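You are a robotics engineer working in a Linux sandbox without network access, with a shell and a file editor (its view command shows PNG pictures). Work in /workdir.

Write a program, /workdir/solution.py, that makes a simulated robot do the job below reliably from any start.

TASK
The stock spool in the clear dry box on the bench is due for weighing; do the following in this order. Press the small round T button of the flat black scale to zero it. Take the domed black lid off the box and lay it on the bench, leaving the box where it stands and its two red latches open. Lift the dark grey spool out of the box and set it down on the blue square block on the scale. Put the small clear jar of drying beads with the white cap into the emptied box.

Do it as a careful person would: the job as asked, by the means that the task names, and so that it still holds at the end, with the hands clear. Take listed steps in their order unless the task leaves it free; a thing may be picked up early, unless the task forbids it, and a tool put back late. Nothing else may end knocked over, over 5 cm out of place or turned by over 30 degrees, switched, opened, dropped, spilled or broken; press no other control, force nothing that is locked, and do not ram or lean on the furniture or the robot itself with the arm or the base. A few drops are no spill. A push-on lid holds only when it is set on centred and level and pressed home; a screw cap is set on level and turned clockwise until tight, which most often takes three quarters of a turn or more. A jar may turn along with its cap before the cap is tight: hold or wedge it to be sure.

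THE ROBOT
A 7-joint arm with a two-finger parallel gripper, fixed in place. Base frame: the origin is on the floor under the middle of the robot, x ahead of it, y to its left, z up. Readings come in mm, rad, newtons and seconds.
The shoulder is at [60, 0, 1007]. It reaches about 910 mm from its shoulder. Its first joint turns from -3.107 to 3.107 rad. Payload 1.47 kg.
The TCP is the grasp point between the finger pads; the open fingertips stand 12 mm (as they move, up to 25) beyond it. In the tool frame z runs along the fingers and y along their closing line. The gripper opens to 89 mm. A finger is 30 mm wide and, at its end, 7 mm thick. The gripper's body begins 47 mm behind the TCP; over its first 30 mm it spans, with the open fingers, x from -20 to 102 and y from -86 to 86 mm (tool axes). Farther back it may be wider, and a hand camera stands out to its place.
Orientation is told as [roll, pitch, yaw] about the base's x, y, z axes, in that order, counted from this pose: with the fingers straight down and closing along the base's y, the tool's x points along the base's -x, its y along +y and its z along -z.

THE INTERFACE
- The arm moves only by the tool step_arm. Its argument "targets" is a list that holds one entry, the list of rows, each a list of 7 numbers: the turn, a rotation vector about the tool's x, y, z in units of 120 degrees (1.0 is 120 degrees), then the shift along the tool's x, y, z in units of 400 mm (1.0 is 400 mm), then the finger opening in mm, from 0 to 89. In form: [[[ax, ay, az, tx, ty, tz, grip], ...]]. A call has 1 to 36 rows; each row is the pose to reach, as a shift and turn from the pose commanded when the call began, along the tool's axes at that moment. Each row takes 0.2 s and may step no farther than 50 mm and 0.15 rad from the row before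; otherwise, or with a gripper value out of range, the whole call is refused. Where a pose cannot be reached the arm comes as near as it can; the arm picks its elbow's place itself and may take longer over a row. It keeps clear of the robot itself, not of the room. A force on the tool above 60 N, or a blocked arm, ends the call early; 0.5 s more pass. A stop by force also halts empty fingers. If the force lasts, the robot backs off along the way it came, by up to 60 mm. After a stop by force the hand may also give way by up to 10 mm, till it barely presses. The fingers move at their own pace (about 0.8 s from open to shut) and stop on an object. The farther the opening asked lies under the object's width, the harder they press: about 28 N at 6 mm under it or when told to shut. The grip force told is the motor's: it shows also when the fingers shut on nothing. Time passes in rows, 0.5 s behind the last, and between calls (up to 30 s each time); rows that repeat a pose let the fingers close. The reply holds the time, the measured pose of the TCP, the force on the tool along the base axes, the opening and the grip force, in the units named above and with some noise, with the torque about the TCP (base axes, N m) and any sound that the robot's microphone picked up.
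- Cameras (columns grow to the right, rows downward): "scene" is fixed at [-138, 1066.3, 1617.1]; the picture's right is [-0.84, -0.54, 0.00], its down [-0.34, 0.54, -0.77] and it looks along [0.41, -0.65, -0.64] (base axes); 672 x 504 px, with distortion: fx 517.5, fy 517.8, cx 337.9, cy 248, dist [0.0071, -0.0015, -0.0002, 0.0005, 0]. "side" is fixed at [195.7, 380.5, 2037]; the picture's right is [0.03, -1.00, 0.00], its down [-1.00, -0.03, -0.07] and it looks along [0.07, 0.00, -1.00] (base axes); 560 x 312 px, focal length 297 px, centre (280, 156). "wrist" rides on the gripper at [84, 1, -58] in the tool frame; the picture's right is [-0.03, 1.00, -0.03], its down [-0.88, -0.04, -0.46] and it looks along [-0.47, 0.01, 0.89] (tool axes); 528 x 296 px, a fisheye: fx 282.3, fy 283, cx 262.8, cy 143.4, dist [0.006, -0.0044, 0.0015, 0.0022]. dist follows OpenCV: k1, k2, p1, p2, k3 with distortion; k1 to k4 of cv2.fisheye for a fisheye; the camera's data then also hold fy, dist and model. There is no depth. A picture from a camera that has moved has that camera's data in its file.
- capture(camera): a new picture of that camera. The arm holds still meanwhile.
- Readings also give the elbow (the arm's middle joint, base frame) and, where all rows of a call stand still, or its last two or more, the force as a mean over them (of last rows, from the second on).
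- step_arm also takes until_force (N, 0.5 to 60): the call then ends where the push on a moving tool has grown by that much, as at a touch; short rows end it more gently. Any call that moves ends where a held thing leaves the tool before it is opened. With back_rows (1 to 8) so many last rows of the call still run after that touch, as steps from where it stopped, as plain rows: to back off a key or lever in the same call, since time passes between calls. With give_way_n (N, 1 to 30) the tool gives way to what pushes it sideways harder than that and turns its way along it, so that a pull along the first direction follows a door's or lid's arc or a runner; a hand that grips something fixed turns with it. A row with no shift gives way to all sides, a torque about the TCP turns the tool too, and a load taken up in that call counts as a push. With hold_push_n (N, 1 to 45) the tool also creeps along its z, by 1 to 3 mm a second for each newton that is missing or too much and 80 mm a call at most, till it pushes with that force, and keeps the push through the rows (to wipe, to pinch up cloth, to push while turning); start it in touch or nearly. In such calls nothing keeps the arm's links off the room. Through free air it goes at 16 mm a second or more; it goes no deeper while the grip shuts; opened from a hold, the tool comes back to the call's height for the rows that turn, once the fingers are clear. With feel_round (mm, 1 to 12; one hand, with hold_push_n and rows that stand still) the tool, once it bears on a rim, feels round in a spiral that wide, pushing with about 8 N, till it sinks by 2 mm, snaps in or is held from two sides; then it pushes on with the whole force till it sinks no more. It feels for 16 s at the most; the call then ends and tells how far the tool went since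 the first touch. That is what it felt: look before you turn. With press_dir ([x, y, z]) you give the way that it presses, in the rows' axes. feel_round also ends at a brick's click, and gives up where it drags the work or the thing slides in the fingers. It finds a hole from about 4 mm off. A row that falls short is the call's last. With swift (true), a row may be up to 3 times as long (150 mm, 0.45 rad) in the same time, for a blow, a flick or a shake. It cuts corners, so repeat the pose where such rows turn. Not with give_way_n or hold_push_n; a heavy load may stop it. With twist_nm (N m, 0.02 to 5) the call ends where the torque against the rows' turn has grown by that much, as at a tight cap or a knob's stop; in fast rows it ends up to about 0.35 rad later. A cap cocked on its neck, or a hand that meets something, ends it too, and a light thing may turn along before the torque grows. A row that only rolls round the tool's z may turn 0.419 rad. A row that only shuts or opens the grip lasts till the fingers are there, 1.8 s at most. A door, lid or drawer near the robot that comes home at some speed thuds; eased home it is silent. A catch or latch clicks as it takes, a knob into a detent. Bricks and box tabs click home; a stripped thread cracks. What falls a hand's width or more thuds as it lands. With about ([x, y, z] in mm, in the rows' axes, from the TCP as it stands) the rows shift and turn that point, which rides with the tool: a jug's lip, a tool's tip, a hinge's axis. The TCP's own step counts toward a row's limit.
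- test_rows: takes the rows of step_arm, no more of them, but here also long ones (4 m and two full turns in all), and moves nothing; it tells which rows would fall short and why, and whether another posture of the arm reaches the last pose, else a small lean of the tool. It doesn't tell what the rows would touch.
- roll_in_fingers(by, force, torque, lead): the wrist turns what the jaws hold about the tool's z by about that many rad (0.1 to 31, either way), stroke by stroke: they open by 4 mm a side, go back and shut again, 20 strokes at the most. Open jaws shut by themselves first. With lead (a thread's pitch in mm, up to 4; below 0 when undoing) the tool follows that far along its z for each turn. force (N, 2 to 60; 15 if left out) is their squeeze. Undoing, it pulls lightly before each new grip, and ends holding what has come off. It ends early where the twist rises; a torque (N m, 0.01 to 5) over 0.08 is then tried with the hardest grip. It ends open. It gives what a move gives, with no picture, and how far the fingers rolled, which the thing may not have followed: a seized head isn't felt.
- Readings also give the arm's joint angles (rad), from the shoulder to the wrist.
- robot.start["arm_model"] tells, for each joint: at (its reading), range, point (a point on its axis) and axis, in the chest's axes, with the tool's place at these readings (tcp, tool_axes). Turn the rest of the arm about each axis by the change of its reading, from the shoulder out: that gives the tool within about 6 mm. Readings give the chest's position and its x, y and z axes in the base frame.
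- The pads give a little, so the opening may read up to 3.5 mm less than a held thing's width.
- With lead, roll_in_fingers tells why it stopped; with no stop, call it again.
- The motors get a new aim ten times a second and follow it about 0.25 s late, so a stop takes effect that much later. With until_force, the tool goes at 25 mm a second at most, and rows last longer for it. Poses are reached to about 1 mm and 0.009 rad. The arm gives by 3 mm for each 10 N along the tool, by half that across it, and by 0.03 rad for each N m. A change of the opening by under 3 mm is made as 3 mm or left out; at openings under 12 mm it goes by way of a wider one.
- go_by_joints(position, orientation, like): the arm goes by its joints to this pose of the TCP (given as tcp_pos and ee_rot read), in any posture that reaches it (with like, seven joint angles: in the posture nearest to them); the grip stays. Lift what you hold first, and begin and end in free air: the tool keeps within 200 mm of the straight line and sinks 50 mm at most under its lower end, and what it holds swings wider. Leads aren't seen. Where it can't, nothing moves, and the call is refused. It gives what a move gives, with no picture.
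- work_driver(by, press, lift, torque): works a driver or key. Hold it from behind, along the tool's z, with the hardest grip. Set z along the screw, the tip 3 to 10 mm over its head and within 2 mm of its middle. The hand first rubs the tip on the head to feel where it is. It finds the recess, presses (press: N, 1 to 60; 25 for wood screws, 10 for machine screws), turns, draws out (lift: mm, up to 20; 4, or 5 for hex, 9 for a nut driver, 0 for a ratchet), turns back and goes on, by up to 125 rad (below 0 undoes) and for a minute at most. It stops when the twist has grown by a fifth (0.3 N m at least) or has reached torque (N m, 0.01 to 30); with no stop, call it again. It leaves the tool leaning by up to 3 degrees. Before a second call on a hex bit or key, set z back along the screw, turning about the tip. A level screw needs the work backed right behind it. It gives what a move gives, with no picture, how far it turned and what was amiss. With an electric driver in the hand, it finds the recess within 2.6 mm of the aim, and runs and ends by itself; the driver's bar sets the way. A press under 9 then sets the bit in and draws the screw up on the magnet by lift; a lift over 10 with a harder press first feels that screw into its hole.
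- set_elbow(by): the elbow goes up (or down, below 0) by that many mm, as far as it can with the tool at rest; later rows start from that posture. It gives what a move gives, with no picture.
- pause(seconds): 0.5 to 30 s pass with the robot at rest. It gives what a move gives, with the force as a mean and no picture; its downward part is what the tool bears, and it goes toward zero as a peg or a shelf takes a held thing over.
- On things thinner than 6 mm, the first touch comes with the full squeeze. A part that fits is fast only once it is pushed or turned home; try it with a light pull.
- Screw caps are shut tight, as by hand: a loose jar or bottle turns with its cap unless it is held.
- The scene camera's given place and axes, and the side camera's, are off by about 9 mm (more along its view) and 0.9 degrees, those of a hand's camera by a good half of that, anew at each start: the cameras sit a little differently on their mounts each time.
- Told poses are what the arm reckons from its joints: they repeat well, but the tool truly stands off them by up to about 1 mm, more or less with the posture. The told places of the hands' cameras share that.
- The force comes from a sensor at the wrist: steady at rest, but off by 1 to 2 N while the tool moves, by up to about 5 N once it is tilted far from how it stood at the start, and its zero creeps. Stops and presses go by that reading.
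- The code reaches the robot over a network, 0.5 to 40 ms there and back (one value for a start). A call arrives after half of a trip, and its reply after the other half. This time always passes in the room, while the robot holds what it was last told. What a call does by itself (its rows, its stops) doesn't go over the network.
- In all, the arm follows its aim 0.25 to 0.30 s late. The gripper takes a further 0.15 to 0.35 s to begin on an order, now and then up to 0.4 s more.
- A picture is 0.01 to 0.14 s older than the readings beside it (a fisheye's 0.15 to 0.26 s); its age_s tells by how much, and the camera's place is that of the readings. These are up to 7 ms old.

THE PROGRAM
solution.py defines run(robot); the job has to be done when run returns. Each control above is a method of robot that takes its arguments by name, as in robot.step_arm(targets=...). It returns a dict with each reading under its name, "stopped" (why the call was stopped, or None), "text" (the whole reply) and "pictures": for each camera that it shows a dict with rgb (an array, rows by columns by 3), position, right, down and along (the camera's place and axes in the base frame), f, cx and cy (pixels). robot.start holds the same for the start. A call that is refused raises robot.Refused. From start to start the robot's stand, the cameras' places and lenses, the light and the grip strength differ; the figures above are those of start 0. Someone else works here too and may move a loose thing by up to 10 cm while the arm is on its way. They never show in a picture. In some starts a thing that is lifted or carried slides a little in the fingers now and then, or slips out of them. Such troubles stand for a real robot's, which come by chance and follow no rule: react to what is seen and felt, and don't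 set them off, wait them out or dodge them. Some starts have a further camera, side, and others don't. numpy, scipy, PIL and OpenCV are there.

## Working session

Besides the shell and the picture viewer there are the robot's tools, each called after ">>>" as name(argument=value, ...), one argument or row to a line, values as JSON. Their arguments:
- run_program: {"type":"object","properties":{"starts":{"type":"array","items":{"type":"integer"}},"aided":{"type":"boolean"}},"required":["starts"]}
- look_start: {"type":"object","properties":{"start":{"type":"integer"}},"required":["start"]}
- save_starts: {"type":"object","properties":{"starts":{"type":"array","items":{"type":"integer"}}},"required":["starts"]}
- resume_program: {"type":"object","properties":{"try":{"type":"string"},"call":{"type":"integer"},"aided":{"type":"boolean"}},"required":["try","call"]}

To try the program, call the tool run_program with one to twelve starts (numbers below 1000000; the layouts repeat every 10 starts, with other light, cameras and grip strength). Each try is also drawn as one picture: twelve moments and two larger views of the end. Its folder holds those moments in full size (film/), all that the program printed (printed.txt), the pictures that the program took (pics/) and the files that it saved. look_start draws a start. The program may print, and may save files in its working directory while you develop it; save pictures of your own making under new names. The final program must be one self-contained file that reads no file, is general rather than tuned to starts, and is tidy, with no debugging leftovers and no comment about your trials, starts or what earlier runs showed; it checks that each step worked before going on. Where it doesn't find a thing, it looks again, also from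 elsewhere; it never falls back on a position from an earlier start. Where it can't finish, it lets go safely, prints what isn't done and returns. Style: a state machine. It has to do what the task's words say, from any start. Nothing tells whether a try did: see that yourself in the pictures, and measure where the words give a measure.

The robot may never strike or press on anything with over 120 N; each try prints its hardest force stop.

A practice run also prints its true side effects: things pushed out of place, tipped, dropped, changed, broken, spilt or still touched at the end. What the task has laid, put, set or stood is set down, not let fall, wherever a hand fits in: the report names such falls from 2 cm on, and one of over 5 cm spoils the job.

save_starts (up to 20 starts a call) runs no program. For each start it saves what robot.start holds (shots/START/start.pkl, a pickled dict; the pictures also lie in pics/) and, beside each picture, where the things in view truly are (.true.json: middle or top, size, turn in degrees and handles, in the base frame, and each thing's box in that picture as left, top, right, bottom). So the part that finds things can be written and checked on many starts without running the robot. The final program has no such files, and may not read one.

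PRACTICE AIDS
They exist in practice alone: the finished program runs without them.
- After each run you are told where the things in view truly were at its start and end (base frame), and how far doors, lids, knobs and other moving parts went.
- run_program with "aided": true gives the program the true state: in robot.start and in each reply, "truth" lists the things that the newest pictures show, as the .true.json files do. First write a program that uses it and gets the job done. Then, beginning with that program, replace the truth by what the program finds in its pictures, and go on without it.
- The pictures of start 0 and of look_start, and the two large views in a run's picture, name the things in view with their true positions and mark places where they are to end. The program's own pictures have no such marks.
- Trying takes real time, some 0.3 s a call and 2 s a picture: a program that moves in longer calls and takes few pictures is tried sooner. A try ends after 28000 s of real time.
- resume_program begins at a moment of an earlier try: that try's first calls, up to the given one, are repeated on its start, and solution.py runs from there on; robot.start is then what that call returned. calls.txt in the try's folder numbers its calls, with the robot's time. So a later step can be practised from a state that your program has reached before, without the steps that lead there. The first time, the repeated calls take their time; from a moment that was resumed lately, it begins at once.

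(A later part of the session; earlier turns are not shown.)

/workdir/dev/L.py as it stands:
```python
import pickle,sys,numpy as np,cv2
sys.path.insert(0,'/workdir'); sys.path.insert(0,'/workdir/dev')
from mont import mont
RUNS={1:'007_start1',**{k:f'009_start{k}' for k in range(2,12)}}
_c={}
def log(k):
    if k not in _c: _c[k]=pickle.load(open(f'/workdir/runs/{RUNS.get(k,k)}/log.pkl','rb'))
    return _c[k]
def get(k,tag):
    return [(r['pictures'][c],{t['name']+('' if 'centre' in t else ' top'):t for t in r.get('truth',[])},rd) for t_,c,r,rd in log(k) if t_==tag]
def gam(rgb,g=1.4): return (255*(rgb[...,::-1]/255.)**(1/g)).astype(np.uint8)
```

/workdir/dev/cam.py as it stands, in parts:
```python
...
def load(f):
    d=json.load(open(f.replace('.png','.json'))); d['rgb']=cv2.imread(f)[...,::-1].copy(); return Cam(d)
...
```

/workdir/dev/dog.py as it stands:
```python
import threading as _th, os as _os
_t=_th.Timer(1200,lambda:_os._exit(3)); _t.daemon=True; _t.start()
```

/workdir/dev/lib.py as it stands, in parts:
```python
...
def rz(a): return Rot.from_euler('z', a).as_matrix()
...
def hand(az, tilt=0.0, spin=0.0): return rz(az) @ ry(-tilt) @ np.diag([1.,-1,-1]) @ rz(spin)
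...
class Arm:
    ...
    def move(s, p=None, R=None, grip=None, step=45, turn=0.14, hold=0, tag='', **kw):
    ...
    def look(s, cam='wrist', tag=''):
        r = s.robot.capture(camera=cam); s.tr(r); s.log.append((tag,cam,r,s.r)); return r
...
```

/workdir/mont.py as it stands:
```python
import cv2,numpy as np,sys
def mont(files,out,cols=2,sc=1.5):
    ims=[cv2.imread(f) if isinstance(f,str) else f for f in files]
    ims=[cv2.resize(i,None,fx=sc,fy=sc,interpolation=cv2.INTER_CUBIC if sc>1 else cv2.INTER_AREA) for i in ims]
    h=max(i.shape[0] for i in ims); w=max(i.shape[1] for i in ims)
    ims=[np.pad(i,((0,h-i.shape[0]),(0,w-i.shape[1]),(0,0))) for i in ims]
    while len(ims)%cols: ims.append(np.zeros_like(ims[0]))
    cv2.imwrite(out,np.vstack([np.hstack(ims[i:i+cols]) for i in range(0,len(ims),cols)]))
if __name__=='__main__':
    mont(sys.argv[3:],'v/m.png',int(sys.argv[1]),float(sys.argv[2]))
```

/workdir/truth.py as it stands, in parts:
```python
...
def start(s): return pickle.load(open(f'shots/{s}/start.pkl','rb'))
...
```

View /workdir/v/m.png

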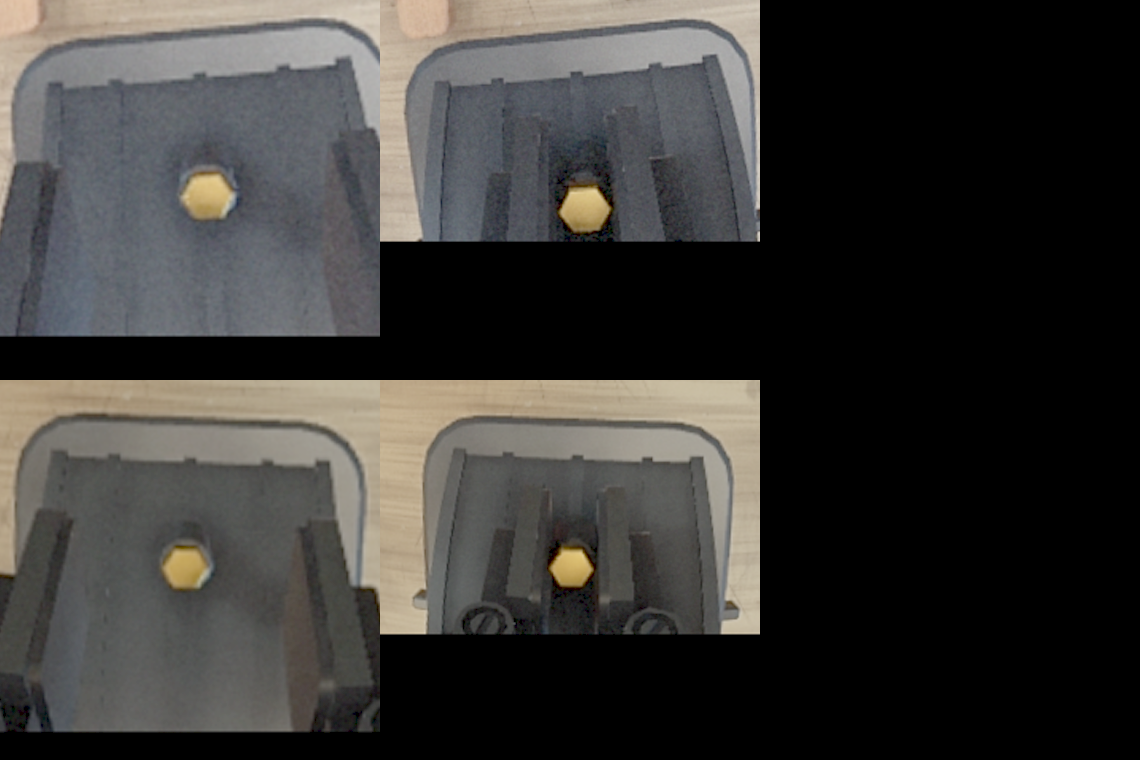

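```bash
cd /workdir; cat > dev/e8.py <<'E'
def run(robot):
    A=Arm(robot); A.look(); A.say=lambda *a:0
    C=lambda n: np.array(A.T[n]['centre'])
    for da,tl,h,ov in ((0,32,212,5),(0,45,214,7),(45,45,217,6),(65,55,220,6),(60,75,220,8),(90,60,222,6),(0,32,226,0)):
        t=A.T['rear dry box lid']; ya=rad(t['yaw']+90); u=np.array([math.cos(ya),math.sin(ya),0]); o=C('rear dry box lid')-Z*203
        R=hand(ya+rad(da),rad(tl)); e=rz(rad(da))@u
        g=o+u*85+e*ov+Z*h-R[:,2]*25
        A.move(g+Z*50,R,grip=24,hold=3); A.move(g+Z*30,R,hold=2)
        A.move(g,R,until_force=3,step=4); st=A.r['stopped']; dz=(A.p-g)[2]
        A.move(grip=0,hold=3); g=A.p.copy(); out=[]; F=A.F; gap=A.gap
        for k in (12,30,45):
            A.move(g+Z*k,R,step=3); t=A.T['rear dry box lid']; out.append((t['tilt'],t['yaw']))
        A.look()
        print(da,tl,h,'stop',bool(st),round(dz,1),'F',F,gap,out,A.gap)
        A.move(g-Z*3,R,step=3,until_force=8); A.move(grip=24,hold=2); A.move(g+Z*50,R); print('    ',C('rear dry box lid'))
E
cat dev/dog.py dev/lib.py dev/e8.py > solution.py
```

```text
(no output)
```

>>> resume_program(
  try="009_start9",
  call=26,
  aided=true,
)

```text
start 9: the program ran to its end; ended at 175 s after 78 calls; force stops 0; side effects: none; picture: runs/011_start9/film.png
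truly, at the start (base frame, mm): kitchen scale tare button middle [591.0, 130.0, 867.0], slid to -0.0 (shut 0.0, open 2.0); rear dry box middle [330.0, 598.0, 935.0], turned -49.0 degrees; filament spool middle [330.0, 598.0, 956.0], turned 41.0 degrees; weighing riser top [642.0, 254.0, 895.0], turned -91.0 degrees; desiccant jar middle [129.0, 755.0, 912.0], turned -49.0 degrees; rear dry box right latch middle [382.0, 538.0, 1028.0], turned to 60.0 degrees (shut 0.0, open 60.0); rear dry box lid middle [330.0, 598.0, 1051.0], turned -49.0 degrees; rear dry box left latch middle [278.0, 658.0, 1028.0], turned to 60.0 degrees (shut 0.0, open 60.0)
truly, at the end (base frame, mm): kitchen scale tare button middle [591.0, 130.0, 867.0], slid to -0.0 (shut 0.0, open 2.0); rear dry box middle [324.0, 590.0, 935.0], turned -51.0 degrees; filament spool middle [324.0, 590.0, 956.0], turned -141.0 degrees; weighing riser top [642.0, 254.0, 895.0], turned -91.0 degrees; desiccant jar middle [129.0, 755.0, 912.0], turned -49.0 degrees; rear dry box lid middle [330.0, 600.0, 1050.0], turned -51.0 degrees; rear dry box left latch middle [274.0, 651.0, 1028.0], turned to 60.0 degrees (shut 0.0, open 60.0); rear dry box right latch middle [374.0, 528.0, 1028.0], turned to 60.0 degrees (shut 0.0, open 60.0); sanding block middle [519.0, 678.0, 863.0], turned -18.0 degrees; printed clip middle [521.0, 574.0, 856.0], turned 180.0 degrees; nail brush middle [456.0, 805.0, 865.0], turned -143.0 degrees; jar lid middle [129.0, 755.0, 972.0], turned -49.0 degrees; marker pen middle [606.0, 778.0, 857.0], turned -32.0 degrees; dryer heat dial middle [653.0, 823.0, 910.0], turned to -50.0 degrees (shut -50.0, open 50.0); rubber stamp middle [681.0, 615.0, 887.0], turned -20.0 degrees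; printed clip middle [420.0, 936.0, 856.0], turned 99.0 degrees
truly, parts that move: kitchen scale tare button slides from 0 (shut) to 2 (open) mm: -0 at the start, -0 to 0.9 on the way, -0 at the end; rear dry box right latch turns from 0 (shut) to 60 (open) degrees: 60 at the start, 60 to 60 on the way, 60 at the end; rear dry box left latch turns from 0 (shut) to 60 (open) degrees: 60 at the start, 60 to 60 on the way, 60 at the end; tool drawer slides from 0 (shut) to 380 (open) mm: 41.1 at the start, 41.1 to 41.1 on the way, 41.1 at the end; spares drawer slides from 0 (shut) to 380 (open) mm: 0 at the start, 0 to 0 on the way, 0 at the end; dryer heat dial turns from -50 (shut) to 50 (open) degrees: -50 at the start, -50 to -50 on the way, -50 at the end
0 32 212 stop False 0.7 F [ 1.2 -1.5  0.4] 12.8 [(3, -49.0), (9, -49.0), (13, -50.0)] 12.8
     [ 331.  598. 1050.]
0 45 214 stop False 0.7 F [ 0.7 -0.1  0.5] 12.8 [(0, -50.0), (0, -49.0), (0, -49.0)] 12.8
     [ 331.  599. 1050.]
45 45 217 stop True 3.6 F [-2.1  0.   1. ] 12.4 [(0, -50.0), (0, -50.0), (0, -50.0)] 12.4
     [ 330.  598. 1050.]
65 55 220 stop True 3.6 F [0.2 1.4 2.2] 12.8 [(0, -51.0), (0, -51.0), (0, -50.0)] 12.8
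     [ 330.  599. 1050.]
60 75 220 stop True 8.7 F [-0.9  0.8  2.7] 12.8 [(1, -50.0), (0, -50.0), (1, -50.0)] 12.8
     [ 330.  599. 1050.]
90 60 222 stop True 2.0 F [-1.  -1.2  2.7] 12.8 [(1, -50.0), (1, -51.0), (1, -51.0)] 12.8
     [ 330.  599. 1050.]
0 32 226 stop False 0.1 F [0.4 0.4 0. ] 12.8 [(4, -50.0), (8, -51.0), (13, -51.0)] 12.8
     [ 330.  600. 1050.]
```

```bash
cd /workdir; sed -i 's/for da,tl,h,ov in .*/for da,tl,h,ov in ((0,45,214,7),(0,32,212,5),(0,45,218,4),(0,45,221,7),(45,45,224,3),(45,45,224,9),(65,55,226,3),(0,32,226,0)):/' dev/e8.py; cat dev/dog.py dev/lib.py dev/e8.py > solution.py
```

```text
(no output)
```

>>> resume_program(
  try="009_start9",
  call=26,
  aided=true,
)

```text
start 9: the program ran to its end; ended at 186 s after 89 calls; force stops 0; side effects: none; picture: runs/012_start9/film.png
truly, at the start (base frame, mm): kitchen scale tare button middle [591.0, 130.0, 867.0], slid to -0.0 (shut 0.0, open 2.0); rear dry box middle [330.0, 598.0, 935.0], turned -49.0 degrees; filament spool middle [330.0, 598.0, 956.0], turned 41.0 degrees; weighing riser top [642.0, 254.0, 895.0], turned -91.0 degrees; desiccant jar middle [129.0, 755.0, 912.0], turned -49.0 degrees; rear dry box right latch middle [382.0, 538.0, 1028.0], turned to 60.0 degrees (shut 0.0, open 60.0); rear dry box lid middle [330.0, 598.0, 1051.0], turned -49.0 degrees; rear dry box left latch middle [278.0, 658.0, 1028.0], turned to 60.0 degrees (shut 0.0, open 60.0)
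truly, at the end (base frame, mm): kitchen scale tare button middle [591.0, 130.0, 867.0], slid to -0.0 (shut 0.0, open 2.0); rear dry box middle [327.0, 590.0, 935.0], turned -51.0 degrees; filament spool middle [327.0, 590.0, 956.0], turned -141.0 degrees; weighing riser top [642.0, 254.0, 895.0], turned -91.0 degrees; desiccant jar middle [129.0, 755.0, 912.0], turned -49.0 degrees; rear dry box lid middle [332.0, 600.0, 1050.0], turned -51.0 degrees; rear dry box left latch middle [277.0, 652.0, 1028.0], turned to 60.0 degrees (shut 0.0, open 60.0); rear dry box right latch middle [377.0, 528.0, 1028.0], turned to 60.0 degrees (shut 0.0, open 60.0); sanding block middle [519.0, 678.0, 863.0], turned -18.0 degrees; printed clip middle [521.0, 574.0, 856.0], turned 180.0 degrees; nail brush middle [456.0, 805.0, 865.0], turned -143.0 degrees; jar lid middle [129.0, 755.0, 972.0], turned -49.0 degrees; marker pen middle [606.0, 778.0, 857.0], turned -32.0 degrees; dryer heat dial middle [653.0, 823.0, 910.0], turned to -50.0 degrees (shut -50.0, open 50.0); rubber stamp middle [681.0, 615.0, 887.0], turned -20.0 degrees; printed clip middle [420.0, 936.0, 856.0], turned 99.0 degrees
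truly, parts that move: kitchen scale tare button slides from 0 (shut) to 2 (open) mm: -0 at the start, -0 to -0 on the way, -0 at the end; rear dry box right latch turns from 0 (shut) to 60 (open) degrees: 60 at the start, 60 to 60 on the way, 60 at the end; rear dry box left latch turns from 0 (shut) to 60 (open) degrees: 60 at the start, 60 to 60 on the way, 60 at the end; dryer heat dial turns from -50 (shut) to 50 (open) degrees: -50 at the start, -50 to -50 on the way, -50 at the end
0 45 214 stop False -0.3 F [ 1.2 -1.3  0.6] 12.8 [(2, -50.0), (2, -49.0), (2, -50.0)] 12.8
     [ 330.  598. 1050.]
0 32 212 stop False 0.9 F [1.5 0.5 2.8] 12.8 [(3, -49.0), (8, -50.0), (13, -49.0)] 12.8
     [ 330.  597. 1050.]
0 45 218 stop False -0.3 F [0.  1.4 0.8] 12.8 [(2, -49.0), (5, -50.0), (10, -50.0)] 12.8
     [ 332.  598. 1054.]
0 45 221 stop False -0.5 F [ 0.4 -0.4  0.3] 12.8 [(3, -50.0), (9, -50.0), (13, -50.0)] 12.8
     [ 333.  598. 1050.]
45 45 224 stop False -0.8 F [-0.3  0.6  2.6] 12.4 [(3, -51.0), (9, -50.0), (13, -49.0)] 12.8
     [ 334.  597. 1050.]
45 45 224 stop False 0.2 F [-0.2  0.7  1.4] 12.4 [(0, -50.0), (5, -50.0), (9, -50.0)] 12.0
     [ 333.  599. 1050.]
65 55 226 stop False -0.6 F [0.5 0.6 2.2] 12.8 [(3, -51.0), (3, -51.0), (3, -51.0)] 12.8
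     [ 331.  601. 1050.]
0 32 226 stop False 0.1 F [0.3 0.4 0.6] 12.8 [(3, -52.0), (9, -51.0), (13, -51.0)] 12.8
     [ 332.  600. 1050.]
```

```bash
cd /workdir; python3 - <<'E'
import sys; sys.path.insert(0,'dev')
from L import *
from lib import *
for k in range(20):
    s=pickle.load(open(f'shots/{k}/start.pkl','rb')); p=np.array(s['tcp_pos']); c=s['pictures']['scene']
    q=np.array(c['position'])+np.array(c['along'])*(850-c['position'][2])/c['along'][2]
    print(k,p,round(math.degrees(math.atan2(p[1],p[0]-60))),'aim',np.round(q),round(math.degrees(math.atan2(q[1],q[0]-60))),s['joint angles'][6],s['chest position'])
print(s['arm_model'], s.keys())
ims=[]
for k in (3,6,8):
    ims+=[gam(get(k,t)[0][0]['rgb'],1.2) for t in ('spool','empty','jar')]
    ims+=[gam(get(k,t)[0][0]['rgb'],1.2) for t in ('spool set','jar over','end')]
mont(ims,'v/m.png',3,1.0)
E
```

```text
0 [ 139.6  365.7 1250.3] 78 aim [360. 288. 850.] 44 -1.784 [0.1, -0.2, 1007.0]
1 [ 358.6  159.2 1268.1] 28 aim [185. 234. 850.] 62 -2.496 [0.1, -0.0, 1007.0]
2 [ 278.   159.7 1296.3] 36 aim [463. 289. 850.] 36 -2.41 [0.0, 0.1, 1006.9]
3 [ 310.9   76.4 1283.3] 17 aim [432. 268. 850.] 36 -2.452 [-0.1, -0.2, 1007.2]
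4 [ 214.9  327.7 1280.3] 65 aim [191. 229. 850.] 60 -2.03 [0.2, 0.0, 1006.9]
5 [ 140.3  288.3 1303.5] 74 aim [344. 521. 850.] 61 -1.855 [-0.1, -0.1, 1006.9]
6 [ 209.3  307.5 1271.8] 64 aim [454. 365. 850.] 43 -2.025 [0.2, 0.1, 1006.9]
7 [  77.1  383.8 1246.2] 87 aim [249. 618. 850.] 73 -1.614 [-0.1, 0.1, 1007.0]
8 [ 282.3  151.5 1325.6] 34 aim [479. 436. 850.] 46 -2.452 [-0.1, -0.0, 1006.8]
9 [ 257.1  295.2 1247.8] 56 aim [469. 326. 850.] 39 -2.164 [0.1, 0.1, 1007.1]
10 [ -18.3  399.7 1218.1] 101 aim [179. 515. 850.] 77 -1.381 [-0.1, 0.0, 1007.2]
11 [ -23.2  390.9 1213. ] 102 aim [324. 434. 850.] 59 -1.363 [0.0, -0.2, 1007.0]
12 [ 166.8  354.2 1219.5] 73 aim [379. 598. 850.] 62 -1.868 [0.1, 0.0, 1007.0]
13 [ 187.8  259.3 1318.3] 64 aim [209. 308. 850.] 64 -2.03 [-0.0, -0.0, 1007.0]
14 [ -53.2  387.9 1267.2] 106 aim [402. 681. 850.] 63 -1.29 [-0.1, 0.1, 1007.2]
15 [ 297.4  119.  1247.7] 27 aim [284. 338. 850.] 57 -2.374 [-0.0, -0.0, 1006.9]
16 [ 380.2  233.1 1244.8] 36 aim [493. 312. 850.] 36 -2.512 [0.1, 0.0, 1007.0]
17 [ 251.2  300.4 1221. ] 58 aim [443. 343. 850.] 42 -2.138 [0.0, 0.1, 1006.9]
18 [-129.   369.7 1224.9] 117 aim [259. 319. 850.] 58 -1.1 [-0.0, 0.0, 1007.1]
19 [ 151.2  282.6 1285.3] 72 aim [334. 638. 850.] 67 -1.887 [-0.2, 0.0, 1007.1]
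{'at': [1.24302, -0.32603, 0.01047, 1.4029, 0.00367, 2.06385, -1.8867], 'range': [[-3.05433, 3.05433], [-2.02458, 2.05949], [-3.05433, 3.05433], [-0.05236, 3.15905], [-3.05433, 3.05433], [-1.65806, 3.10669], [-3.05433, 3.05433]], 'point': [[60.0, 0.0, 0.0], [60.0, 0.0, 0.0], [29.8, -88.8, 277.6], [45.3, -41.6, 294.4], [127.4, 210.3, 524.9], [127.4, 210.3, 524.9], [151.0, 282.5, 428.0]], 'axis': [[0.0, 0.0, 1.0], [-0.9467, 0.322, 0.0], [-0.1031, -0.3032, 0.9473], [-0.9499, 0.3127, -0.0033], [0.2738, 0.8369, 0.4739], [-0.9504, 0.311, -0.0001], [0.0003, 0.0006, -1.0]], 'slides': [False, False, False, False, False, False, False], 'tcp': [151.1, 282.6, 278.2], 'tool_axes': [[-1.0, 0.0004, -0.0003], [0.0004, 1.0, 0.0006], [0.0003, 0.0006, -1.0]]} dict_keys(['stopped', 'text', 't', 'tcp_pos', 'ee_rot', 'wrist_force', 'moment', 'finger_gap', 'grip_force', 'joint angles', 'elbow', 'chest position', 'chest axes', 'pictures', 'arm_model'])
```

View /workdir/v/m.png

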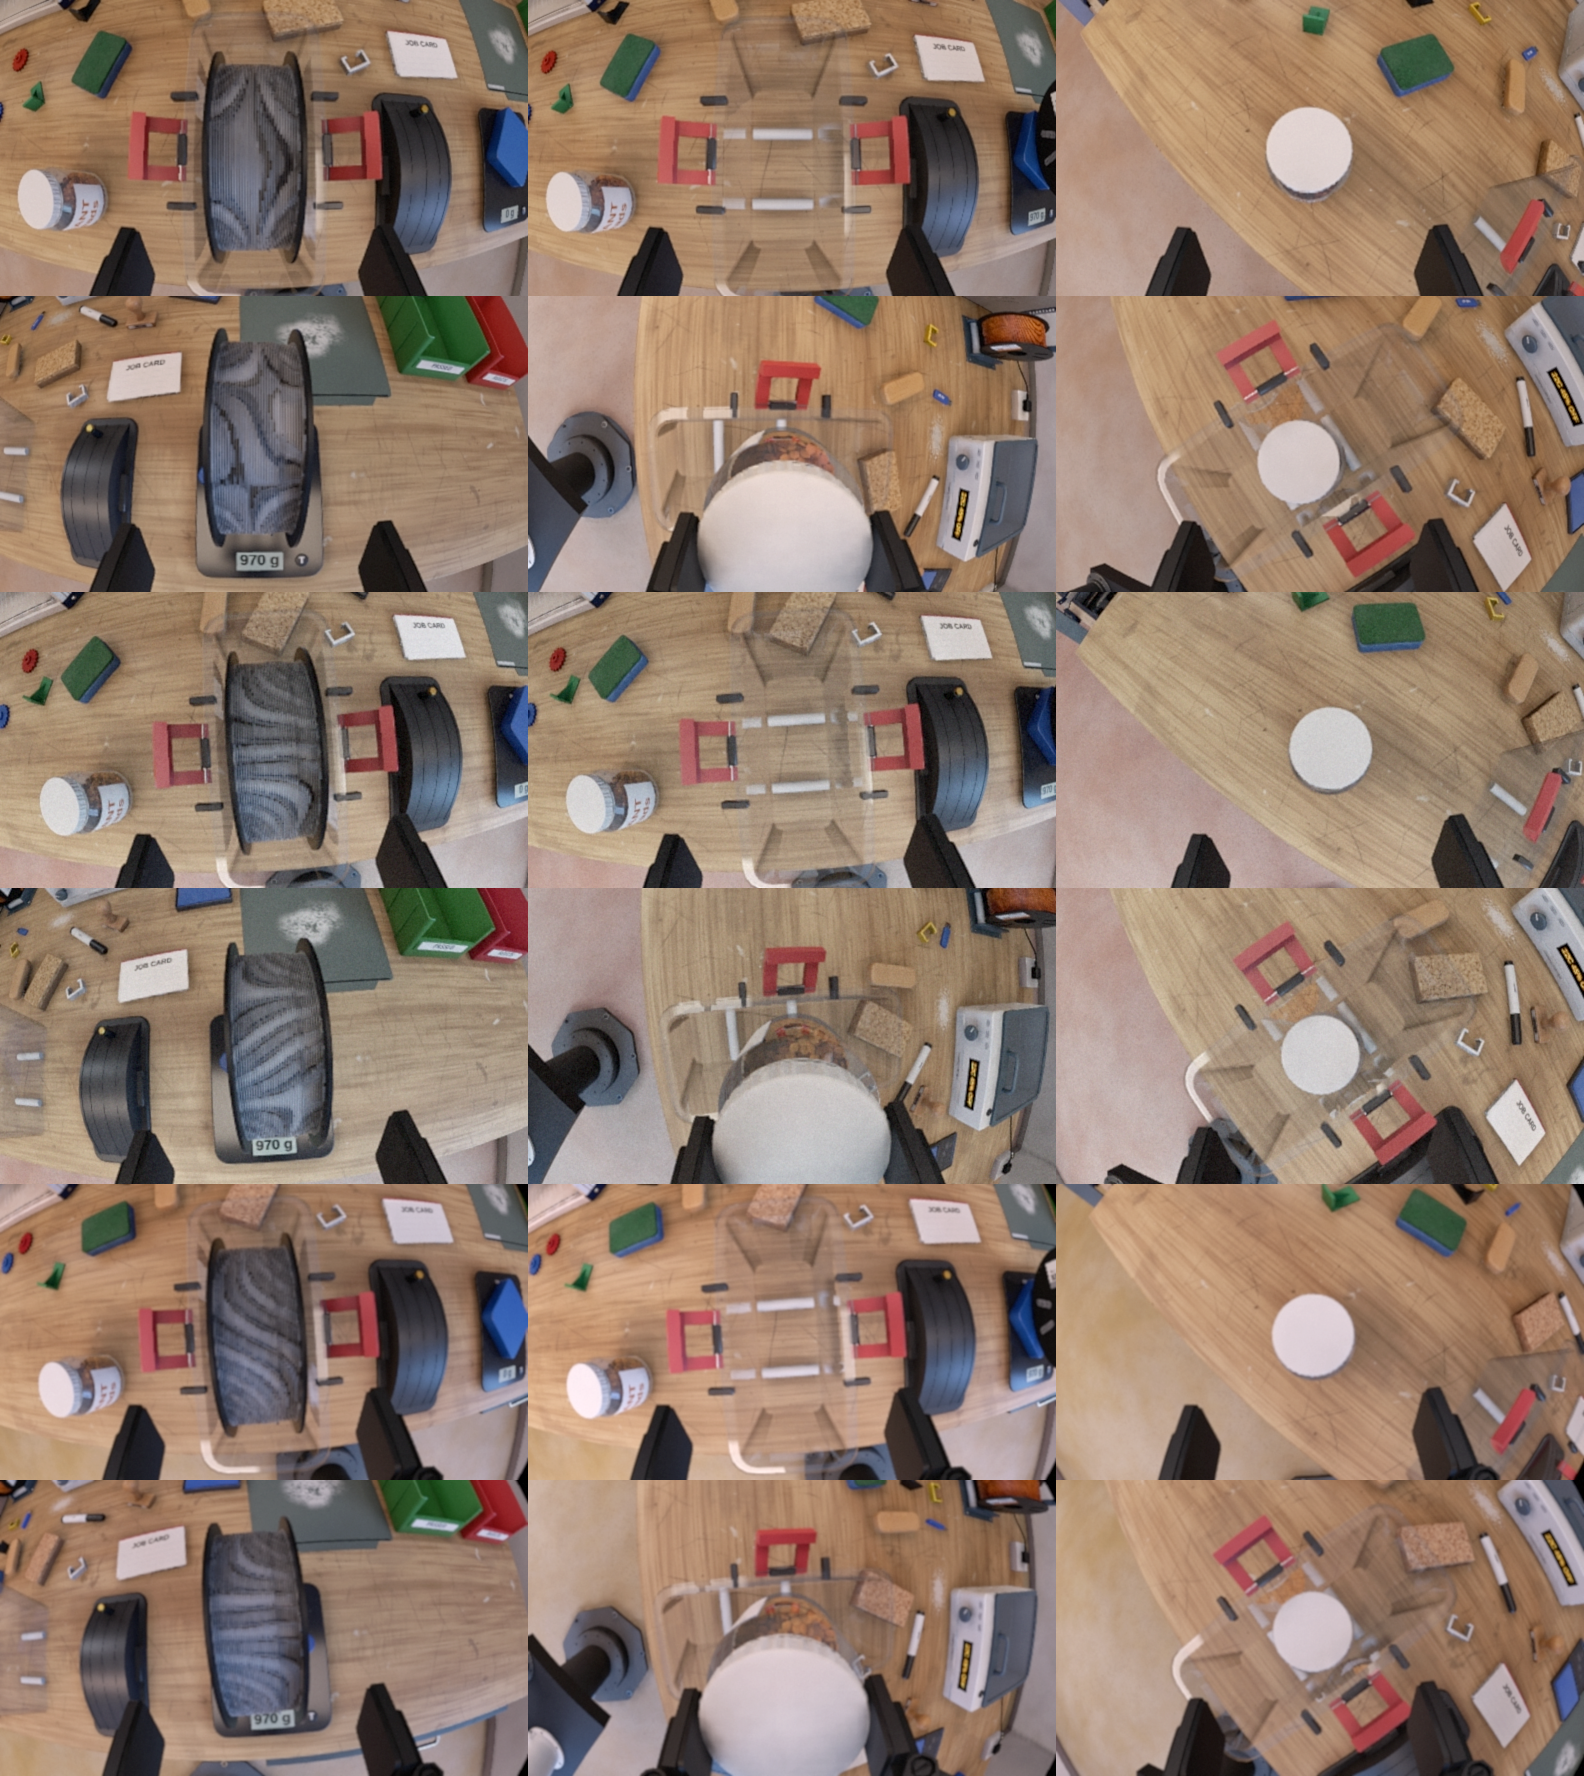

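```bash
cd /workdir; mkdir -p src; cat > src/1_head.py <<'E'
"""Zero the scale, open the dry box, put its spool on the scale and the jar of beads in the box.

Everything is found with the hand camera.  Lengths are in mm, angles in rad, forces in N.
"""
import itertools
import math
from collections import Counter, namedtuple
from enum import Enum, auto

import cv2
import numpy as np
from scipy.optimize import least_squares
from scipy.spatial.transform import Rotation

# ------------------------------------------------------------------ geometry

UP = np.array([0.0, 0.0, 1.0])
DEG = math.pi / 180
norm = np.linalg.norm


def unit(v):
    return v / (norm(v, axis=-1, keepdims=True) + 1e-12)


def flat(v):
    return v * np.array([1.0, 1.0, 0.0])


def at_height(p, z):
    return np.array([p[0], p[1], z])


def heading(v):
    return math.atan2(v[1], v[0])


def toward(angle):
    return np.array([math.cos(angle), math.sin(angle), 0.0])


def wrap(angle):
    return (angle + math.pi) % (2 * math.pi) - math.pi


def turn(vector):
    return Rotation.from_rotvec(vector).as_matrix()


def turn_of(matrix):
    return Rotation.from_matrix(matrix).as_rotvec()


def swing(a, b):
    """The shortest rotation that takes direction a to direction b."""
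    axis = np.cross(a, b)
    return turn(unit(axis) * math.atan2(norm(axis), a @ b))


def hand(azimuth, lean=0.0):
    """Tool axes with the camera's side toward azimuth and the fingers leaning out that way."""
    return turn(UP * azimuth) @ turn([0, -lean, 0]) @ np.diag([1.0, -1.0, -1.0])


class Pose(namedtuple("Pose", "p R")):
    """Origin and axes of a thing or of the tool."""

    @classmethod
    def level(cls, p, yaw=0.0):
        return cls(np.array(p, float), turn(UP * yaw))

    def place(self, points):
        return np.asarray(points, float) @ self.R.T + self.p

    def local(self, points):
        return (points - self.p) @ self.R

    def times(self, other):
        return Pose(self.place(other.p), self.R @ other.R)

    def inverse(self):
        return Pose(-self.p @ self.R, self.R.T)

    def shifted(self, by):
        return Pose(self.p + by, self.R)

    def spun(self, angle):
        return Pose(self.p, self.R @ turn(UP * angle))

    @property
    def yaw(self):
        return heading(self.R[:, 0])

    @property
    def tilt(self):
        return math.acos(np.clip(self.R[2, 2], -1, 1))


def fingertip(gap):
    """How far the fingertips stand beyond the TCP at this opening."""
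    return math.sqrt(55 ** 2 - (min(gap, 89) / 2 - 9) ** 2) - 30

E
cat > src/2_vision.py <<'E'

# ------------------------------------------------------------------ the hand camera

SHADES = {
    "blue": (-1.0, 0.0, 1.0),
    "red": (1.0, -1.4, 0.0),
    "white": (-0.3, 0.0, 1.0),
    "dark": (-0.7, -0.6, 0.6),
    "display": (-0.6, 1.2, 0.0),
    "brass": (0.6, 0.6, -0.9),
    "grey": (0.3, 0.5, 0.2),
}


class View:
    """A picture of the hand camera, with the pose it was taken from."""

    def __init__(self, picture, tool, gap, mount_error):
        u, _, v = np.linalg.svd(np.array([picture[k] for k in ("right", "down", "along")], float).T)
        self.stated = Pose(np.array(picture["position"], float), u @ v)
        self.focal = np.array([picture["f"], picture.get("fy", picture["f"])], float)
        self.centre = np.array([picture["cx"], picture["cy"]], float)
        self.lens = np.r_[np.array(picture["dist"][:4], float)[::-1], 1.0]
        self.rgb = np.ascontiguousarray(picture["rgb"], np.uint8)
        self.tool, self.gap = tool, gap
        self._shades = {}
        self.correct(mount_error)

    def correct(self, mount_error):
        self.pose = self.stated.times(Pose(mount_error[:3], turn(mount_error[3:])))
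        self._clear = None

    def project(self, points):
        q = self.pose.local(points)
        r = np.hypot(q[..., 0], q[..., 1]) + 1e-9
        angle = np.arctan2(r, q[..., 2])
        bent = angle * np.polyval(self.lens, np.minimum(angle, 1.3) ** 2)
        return q[..., :2] * (bent / r)[..., None] * self.focal + self.centre

    def rays(self, pixels):
        m = (np.asarray(pixels, float) - self.centre) / self.focal
        angle = bent = norm(m, axis=-1, keepdims=True)
        for _ in range(6):
            angle = bent / np.polyval(self.lens, angle ** 2)
        return np.concatenate([unit(m) * np.sin(angle), np.cos(angle)], -1) @ self.pose.R.T

    def on_level(self, pixels, z):
        d = self.rays(pixels)
        return self.pose.p + d * (z - self.pose.p[2]) / np.minimum(d[..., 2:], -0.02)

    def shade(self, name):
        """A picture in which things of that colour are bright, whatever the exposure."""
        if name not in self._shades:
            gain = 140 / max(float(np.percentile(self.rgb[::4, ::4, 1], 70)), 40)
            mixed = self.rgb.astype(np.float32) @ np.float32(SHADES[name]) * np.float32(gain)
            self._shades[name] = cv2.GaussianBlur(mixed, (0, 0), 0.8)
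        return self._shades[name]

    def clear(self):
        """Mask of the pixels that are neither at the border nor hidden by a finger."""
        if self._clear is None:
            mask = np.zeros(self.rgb.shape[:2], np.uint8)
            mask[3:-3, 3:-3] = 1
            tip, inner = fingertip(self.gap), self.gap / 2
            sections = ((tip + 3, 13, 10), (tip - 20, 15, 17), (tip - 45, 20, 30), (-50, 24, 70))
            for side in (-1, 1):
                finger = [(x, side * y, z) for z, half, thick in sections
                          for x in (-half, half) for y in (inner - 2, inner + thick)]
                self.paint(mask, self.tool.place(finger), 0)
            self._clear = mask
        return self._clear

    def sees(self, points):
        return sample(self.clear(), self.project(points)) > 0

    def outline(self, points, spacing=3.0):
        """Even samples round the silhouette of a convex solid, as weights on its corners."""
        d = points - self.pose.p
        q = d @ swing(UP, unit(unit(d).mean(0)))
        q = q[:, :2] / np.maximum(q[:, 2:], 1.0)
        ring = cv2.convexHull(np.float32(q * 1000), returnPoints=False).ravel()
        after = np.roll(ring, -1)
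        ends = np.r_[0, np.cumsum(norm(unit(d[after]) - unit(d[ring]), axis=1) + 1e-9)]
        count = int(np.clip(ends[-1] * self.focal[0] / spacing, 16, 160))
        index = np.interp((np.arange(count) + 0.5) / count * ends[-1], ends, np.arange(len(ends)))
        edge = index.astype(int)
        weights = np.zeros((count, len(points)))
        weights[np.arange(count), ring[edge]] = 1 - (index - edge)
        weights[np.arange(count), after[edge]] += index - edge
        return weights

    def paint(self, mask, points, value):
        border = self.project(self.outline(points) @ points)
        cv2.fillPoly(mask, [np.int32(np.round(border))], value)


def sample(image, pixels):
    grid = np.float32(pixels).reshape(len(pixels), -1, 2)
    values = cv2.remap(image, grid, None, cv2.INTER_LINEAR, borderMode=cv2.BORDER_REPLICATE)
    return values.reshape(pixels.shape[:-1] + image.shape[2:])


def crossing(a, pixels_a, b, pixels_b):
    """Where the rays of two views meet, and by how much they miss each other."""
    ra, rb, base = a.rays(pixels_a), b.rays(pixels_b), b.pose.p - a.pose.p
    c = (ra * rb).sum(-1)
    on_a = a.pose.p + ra * ((ra @ base - c * (rb @ base)) / (1 - c * c + 1e-9))[..., None]
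    on_b = b.pose.p + rb * ((c * (ra @ base) - rb @ base) / (1 - c * c + 1e-9))[..., None]
    return (on_a + on_b) / 2, norm(on_a - on_b, axis=-1)


def epipolar_error(a, pixels_a, b, pixels_b):
    ra, rb, base = a.rays(pixels_a), b.rays(pixels_b), unit(b.pose.p - a.pose.p)
    na, nb = np.cross(base, ra), np.cross(base, rb)
    return (na * rb).sum(1) / np.sqrt((na ** 2 + nb ** 2).sum(1)) * a.focal[0]


def match_views(views):
    """The details that each two of these views have in common."""
    sift = cv2.SIFT_create(2000, contrastThreshold=0.015, enable_precise_upscale=True)
    details = []
    for view in views:
        grey = cv2.createCLAHE(2.0, (4, 4)).apply(cv2.cvtColor(view.rgb, cv2.COLOR_RGB2GRAY))
        keys, codes = sift.detectAndCompute(grey, view.clear())
        if len(keys) > 10:
            details.append((view, np.array([k.pt for k in keys]), codes))
    matches = []
    for (a, at_a, codes_a), (b, at_b, codes_b) in itertools.combinations(details, 2):
        pairs = cv2.BFMatcher().knnMatch(codes_a, codes_b, k=2)
        pairs = [best for best, second in pairs if best.distance < 0.75 * second.distance]
        if len(pairs) < 8 or norm(a.pose.p - b.pose.p) < 40:
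            continue
        pa, pb = at_a[[m.queryIdx for m in pairs]], at_b[[m.trainIdx for m in pairs]]
        good = abs(epipolar_error(a, pa, b, pb)) < 8
        if good.sum() >= 8:
            matches.append((a, pa[good], b, pb[good]))
    return matches


def calibrate(views, matches):
    """Corrects the views for the error of the camera's mount, and gives that error."""
    spread = np.array([4, 4, 5, 0.008, 0.008, 0.008])

    def residuals(error):
        for view in views:
            view.correct(error)
        return np.concatenate([epipolar_error(*m) for m in matches] + [0.3 * error / spread])

    error = np.zeros(6)
    for loss in ("soft_l1", "cauchy"):
        error = least_squares(residuals, error, loss=loss, f_scale=0.4, x_scale=spread, max_nfev=40).x
    residuals(error)
    return error


def bench_points(matches):
    """The matched details that lie in the level plane which holds most of them."""
    points = np.concatenate([crossing(*m)[0][abs(epipolar_error(*m)) < 0.8] for m in matches])
    z = points[:, 2]
    level = z[np.argmax([np.sum(abs(z - h) < 4) for h in z])]
    for _ in range(20):
        level = np.average(z, weights=np.exp(-0.5 * ((z - level) / 1.5) ** 2))
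    return flat(points[abs(z - level) < 3]) + UP * level


# ------------------------------------------------------------------ fitting shapes to pictures

Part = namedtuple("Part", "points shade layer", defaults=(0,))
Fit = namedtuple("Fit", "pose score")
Patch = namedtuple("Patch", "p yaw length width")

STANDING = np.array([50, 50, 1e-3, 1e-6, 1e-6, 0.5])
LEVEL = np.array([50, 50, 5, 1e-6, 1e-6, 0.5])
LOOSE = np.array([50, 50, 20, 0.2, 0.2, 0.5])


def visible_outlines(view, shape, pose, covers):
    """For each part: its visible silhouette as corner weights, pixels and outward normals."""
    clear = view.clear().copy()
    for cover in covers:
        view.paint(clear, cover, 0)
    corners = [pose.place(part.points) for part in shape]
    weights = [view.outline(c) for c in corners]
    rings = [view.project(w @ c) for w, c in zip(weights, corners)]
    for part, w, ring in zip(shape, weights, rings):
        along = unit(np.roll(ring, -1, 0) - np.roll(ring, 1, 0))
        normal = along[:, ::-1] * [1, -1]
        normal *= np.sign(np.sum(normal * (ring - ring.mean(0))))
        mask = clear.copy()
        for other, other_ring in zip(shape, rings):
            if other is not part and other.layer >= part.layer:
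                cv2.fillPoly(mask, [np.int32(np.round(other_ring))], 0)
        seen = sample(mask, ring + 2 * normal) > 0
        if part.shade and seen.any():
            yield part, w[seen], ring[seen], normal[seen]


def edge_offsets(image, pixels, normals, search):
    """How far along each normal the picture falls most steeply, and whether that is a clear edge."""
    steps = np.arange(-search - 1.5, search + 1.6, 0.5)
    profile = sample(image, pixels[:, None] + normals[:, None] * steps[:, None])
    fall, steps = profile[:, :-4] - profile[:, 4:], steps[2:-2]
    best = 1 + np.argmax((fall * (1 - 0.4 * (steps / search) ** 2))[:, 1:-1], axis=1)
    a, b, c = (fall[np.arange(len(best)), best + k] for k in (-1, 0, 1))
    fine = np.clip((c - a) / np.maximum(2 * (2 * b - a - c), 1e-3), -0.5, 0.5)
    return steps[best] + 0.5 * fine, b > max(5.0, 0.2 * np.percentile(b, 75))


def fit(shape, pose, views, freedom=STANDING, search=10.0, covers=()):
    """Moves a shape till its silhouette lies on edges; the score is the share of it that does."""
    start, x, score = pose, np.zeros(6), 0.0
    for span in np.r_[search, np.geomspace(search, 3.0, 5), 3.0]:
        slopes, offsets, scores = [], [], []
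        for view in views:
            hits = []
            for part, weights, pixels, normals in visible_outlines(view, shape, pose, covers):
                offset, sharp = edge_offsets(view.shade(part.shade), pixels, normals, span)
                points = pose.place(weights @ part.points)
                pull = np.stack([((view.project(points + 0.1 * e) - pixels) * normals).sum(1) / 0.1
                                 for e in np.eye(3)], 1)
                slopes.append(np.c_[pull, np.cross(points - pose.p, pull)][sharp])
                offsets.append(offset[sharp])
                hits.extend(sharp & (abs(offset) < 1.5))
            if len(hits) >= 15:
                scores.append(np.mean(hits))
        if not scores:
            return Fit(pose, 0.0)
        slope, offset, score = np.concatenate(slopes) * freedom, np.concatenate(offsets), np.mean(scores)
        step = np.zeros(6)
        for width in (span, span / 2, span / 4, span / 6):
            trust = 1 / (1 + ((offset - slope @ step) / width) ** 2)
            step = np.linalg.solve(slope.T * trust @ slope + 4 * np.eye(6),
                                   slope.T * trust @ offset - 4 * x / freedom)
        x += step * freedom
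        pose = Pose(start.p + x[:3], turn(step[3:] * freedom[3:]) @ pose.R)
    return Fit(pose, float(score))


def patches(view, shade, levels, z, length, width):
    """Patches of a colour which, lying at height z, have a length and width in these ranges."""
    found = []
    for level in levels:
        mask = np.uint8(view.shade(shade) > level) & view.clear()
        for contour in cv2.findContours(mask, cv2.RETR_LIST, cv2.CHAIN_APPROX_NONE)[0]:
            if cv2.contourArea(contour, True) > -12:
                continue
            points = view.on_level(contour[:, 0], z)
            centre, (a, b), angle = cv2.minAreaRect(np.float32(points[:, :2]))
            patch = Patch(at_height(centre, z), (angle + 90 * (b > a)) * DEG, max(a, b), min(a, b))
            if (length[0] < patch.length < length[1] and width[0] < patch.width < width[1]
                    and all(norm(patch.p - other.p) > 0.1 * patch.width for other in found)):
                found.append(patch)
    return found


def best_of(fits, least):
    best = max(fits, key=lambda f: f.score, default=None)
    return best.pose if best and best.score >= least else None

E
cat > dev/D.py <<'E'
# offline data access for the solution's vision
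import sys,glob,types,pickle,os,time
sys.path.insert(0,'/workdir/dev')
from L import *
exec(''.join(open(f).read() for f in sorted(glob.glob('/workdir/src/*.py'))))
def toolpose(r): return Pose(np.array(r['tcp_pos']),Rotation.from_euler('xyz',r['ee_rot']).as_matrix()@np.diag([-1.,1,-1]))
CAL=pickle.load(open('/workdir/dev/cal.pkl','rb')) if os.path.exists('/workdir/dev/cal.pkl') else {}
def views(k,*tags):
    out=[]
    for tag in tags:
        for p,T,r in get(k,tag):
            if p.get('model')!='fisheye': continue
            v=View(p,toolpose(r),r['finger_gap'],CAL[k][0] if k in CAL else np.zeros(6)); v.T=T; v.tag=tag; out.append(v)
    return out
def truth(k,tag=None):
    T={}
    for t_,c,r,rd in log(k):
        for src in (rd,r):
            T.update({t['name']+('' if 'centre' in t else ' top'):t for t in src.get('truth',[])})
        if t_==(tag or 'scale'): break
    return T
def show(view,items,sc=2,g=1.3,crop=None,out=420):
    im=gam(view.rgb,g).copy(); im[view.clear()==0]=im[view.clear()==0]*0.7+np.array([0,0,70])
    if crop is not None:
        P,half=crop; q=view.project(P); h=half/norm(P-view.pose.p)*view.focal[0]; sc=out/(2*h); off=out/2-sc*q; size=(out,out)
    else: off=np.array([.5*sc-.5]*2); size=(int(im.shape[1]*sc),int(im.shape[0]*sc))
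    im=cv2.warpAffine(im,np.array([[sc,0,off[0]],[0,sc,off[1]]]),size,flags=cv2.INTER_CUBIC)
    for shape,pose in items:
        if pose is None: continue
        for part,w,px,n in visible_outlines(view,shape,pose,()):
            for q in px*sc+off: cv2.circle(im,tuple(int(x) for x in np.round(q*16)),14,(0,255,0),-1,cv2.LINE_AA,4)
    return im
E
python3 - <<'E'
import sys; sys.path.insert(0,'dev')
from D import *
C={}
for k in range(1,12):
    t0=time.time(); V=views(k,'sweep'); M=match_views(V); e0=calibrate(V,M); b0=bench_points(M); t1=time.time()
    V=views(k,'sweep','calib'); M=match_views(V); e=calibrate(V,M); b=bench_points(M); T=truth(k)
    print(k,np.round(e0[:3],1),np.round(e[:3],1),np.round(e[3:]/DEG,2),len(b0),len(b),'bench',b0[0,2].round(1),b[0,2].round(1),T['filament spool']['centre'][2]-108,T['desiccant jar'].get('foot_top_z'),round(t1-t0,1),round(time.time()-t1,1))
    C[k]=(e,b)
pickle.dump(C,open('dev/cal.pkl','wb'))
for n,t in T.items():
    if any(w in n for w in('scale','riser','dry box','spool','jar')): print({a:b for a,b in t.items() if a not in('box','pictures','in_picture')})
E
```

```text
1 [ 1.7  1.2 -3.2] [-0.2 -4.  -7.2] [-0.23 -0.03 -0.05] 89 651 bench 847.3 848.1 848.0 [848.0, 976.0] 0.3 1.1
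2 [-0.5 -0.2  0.2] [-1.5  1.1 -3.9] [ 0.12 -0.45 -0.06] 127 1192 bench 847.5 854.4 854.0 [855.0, 983.0] 0.3 1.1
3 [-0.1 -0.4 -1.2] [2.4 0.4 1.1] [-0.35  0.08  0.16] 153 1134 bench 847.7 846.6 846.0 [847.0, 975.0] 0.3 1.2
4 [-0.2  0.1  0.3] [ 2.7 -0.7 -9.8] [-0.16  0.22  0.53] 46 332 bench 827.3 840.8 841.0 [841.0, 969.0] 0.3 1.1
5 [-0.  -0.3  0.4] [-4.6  5.3  1.9] [ 0.1   0.29 -0.3 ] 115 1216 bench 840.0 845.5 845.0 [845.0, 973.0] 0.3 1.1
6 [-5.2 -0.1  0.6] [-5.3 -4.1  2.3] [-0.18 -0.11  0.5 ] 25 301 bench 857.7 855.2 855.0 [855.0, 983.0] 0.3 1.1
7 [-0.8 -0.5  0.5] [-2.   1.3  4.3] [-0.8  -0.53 -0.17] 59 593 bench 859.3 855.8 855.0 [856.0, 984.0] 0.3 1.3
8 [-0.3 -3.   4.6] [ 0.8 -4.1 -6.2] [-0.6   0.02 -0.06] 193 1489 bench 846.5 859.1 859.0 [859.0, 987.0] 0.3 1.0
9 [ 1.6 -0.5  1. ] [-2.  -3.5 -1.1] [-0.04  0.44  0.19] 183 1253 bench 846.6 847.7 848.0 [848.0, 976.0] 0.3 1.1
10 [ 0.8  0.8 -1.1] [ -0.1   0.5 -16.7] [-0.08  0.52  0.12] 202 1731 bench 836.5 853.4 853.0 [853.0, 981.0] 0.3 1.2
11 [ 0.6 -0.2 -0.9] [-5.4  1.9 -6. ] [-0.09  0.4  -0.49] 186 2120 bench 842.1 848.5 848.0 [848.0, 976.0] 0.3 1.2
{'name': 'kitchen scale tare button', 'centre': [545.0, 60.0, 867.0], 'handles': [[545.0, 60.0, 869.0]], 'moves': 'slides', 'axis': [0.0, 0.0, -1.0], 'now': -0.0, 'shut_open': [0.0, 2.0]}
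{'name': 'rear dry box', 'centre': [304.0, 538.0, 935.0], 'size': [134.0, 234.0, 174.0], 'yaw': -52.0, 'tilt': 0, 'foot_top_z': [848.0, 1022.0]}
{'name': 'filament spool', 'centre': [304.0, 538.0, 956.0], 'size': [200.0, 200.0, 66.0], 'yaw': 39.0, 'tilt': 90, 'foot_top_z': [856.0, 1056.0]}
{'name': 'weighing riser', 'top': [604.0, 148.0, 896.0], 'size': [110.0, 110.0], 'yaw': -42.0}
{'name': 'desiccant jar', 'centre': [110.0, 703.0, 912.0], 'size': [80.0, 80.0, 128.0], 'yaw': -52.0, 'tilt': 0, 'foot_top_z': [848.0, 976.0]}
{'name': 'rear dry box left latch', 'centre': [255.0, 600.0, 1028.0], 'handles': [[248.0, 609.0, 1036.0]], 'moves': 'turns', 'axis': [-0.79, -0.62, 0.0], 'pivot': [269.0, 583.0, 1016.0], 'now': 60.0, 'shut_open': [0.0, 60.0]}
{'name': 'rear dry box lid', 'centre': [304.0, 538.0, 1051.0], 'size': [112.0, 240.0, 57.0], 'yaw': -52.0, 'tilt': 0, 'foot_top_z': [1023.0, 1080.0]}
{'name': 'jar lid', 'centre': [110.0, 703.0, 972.0], 'size': [68.0, 68.0, 15.0], 'yaw': -52.0, 'tilt': 0, 'foot_top_z': [965.0, 980.0]}
{'name': 'rear dry box right latch', 'centre': [353.0, 475.0, 1028.0], 'handles': [[360.0, 467.0, 1036.0]], 'moves': 'turns', 'axis': [0.79, 0.62, 0.0], 'pivot': [339.0, 493.0, 1016.0], 'now': 60.0, 'shut_open': [0.0, 60.0]}
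{'name': 'weighing riser', 'centre': [604.0, 148.0, 881.0], 'size': [110.0, 110.0, 30.0], 'yaw': -38.0, 'tilt': 0, 'foot_top_z': [866.0, 896.0]}
{'name': 'kitchen scale', 'centre': [579.0, 156.0, 857.0], 'size': [170.0, 220.0, 18.0], 'yaw': -52.0, 'tilt': 0, 'foot_top_z': [848.0, 866.0]}
{'name': 'rear dry box', 'top': [304.0, 538.0, 858.0], 'size': [80.0, 210.0], 'yaw': -52.0}
```

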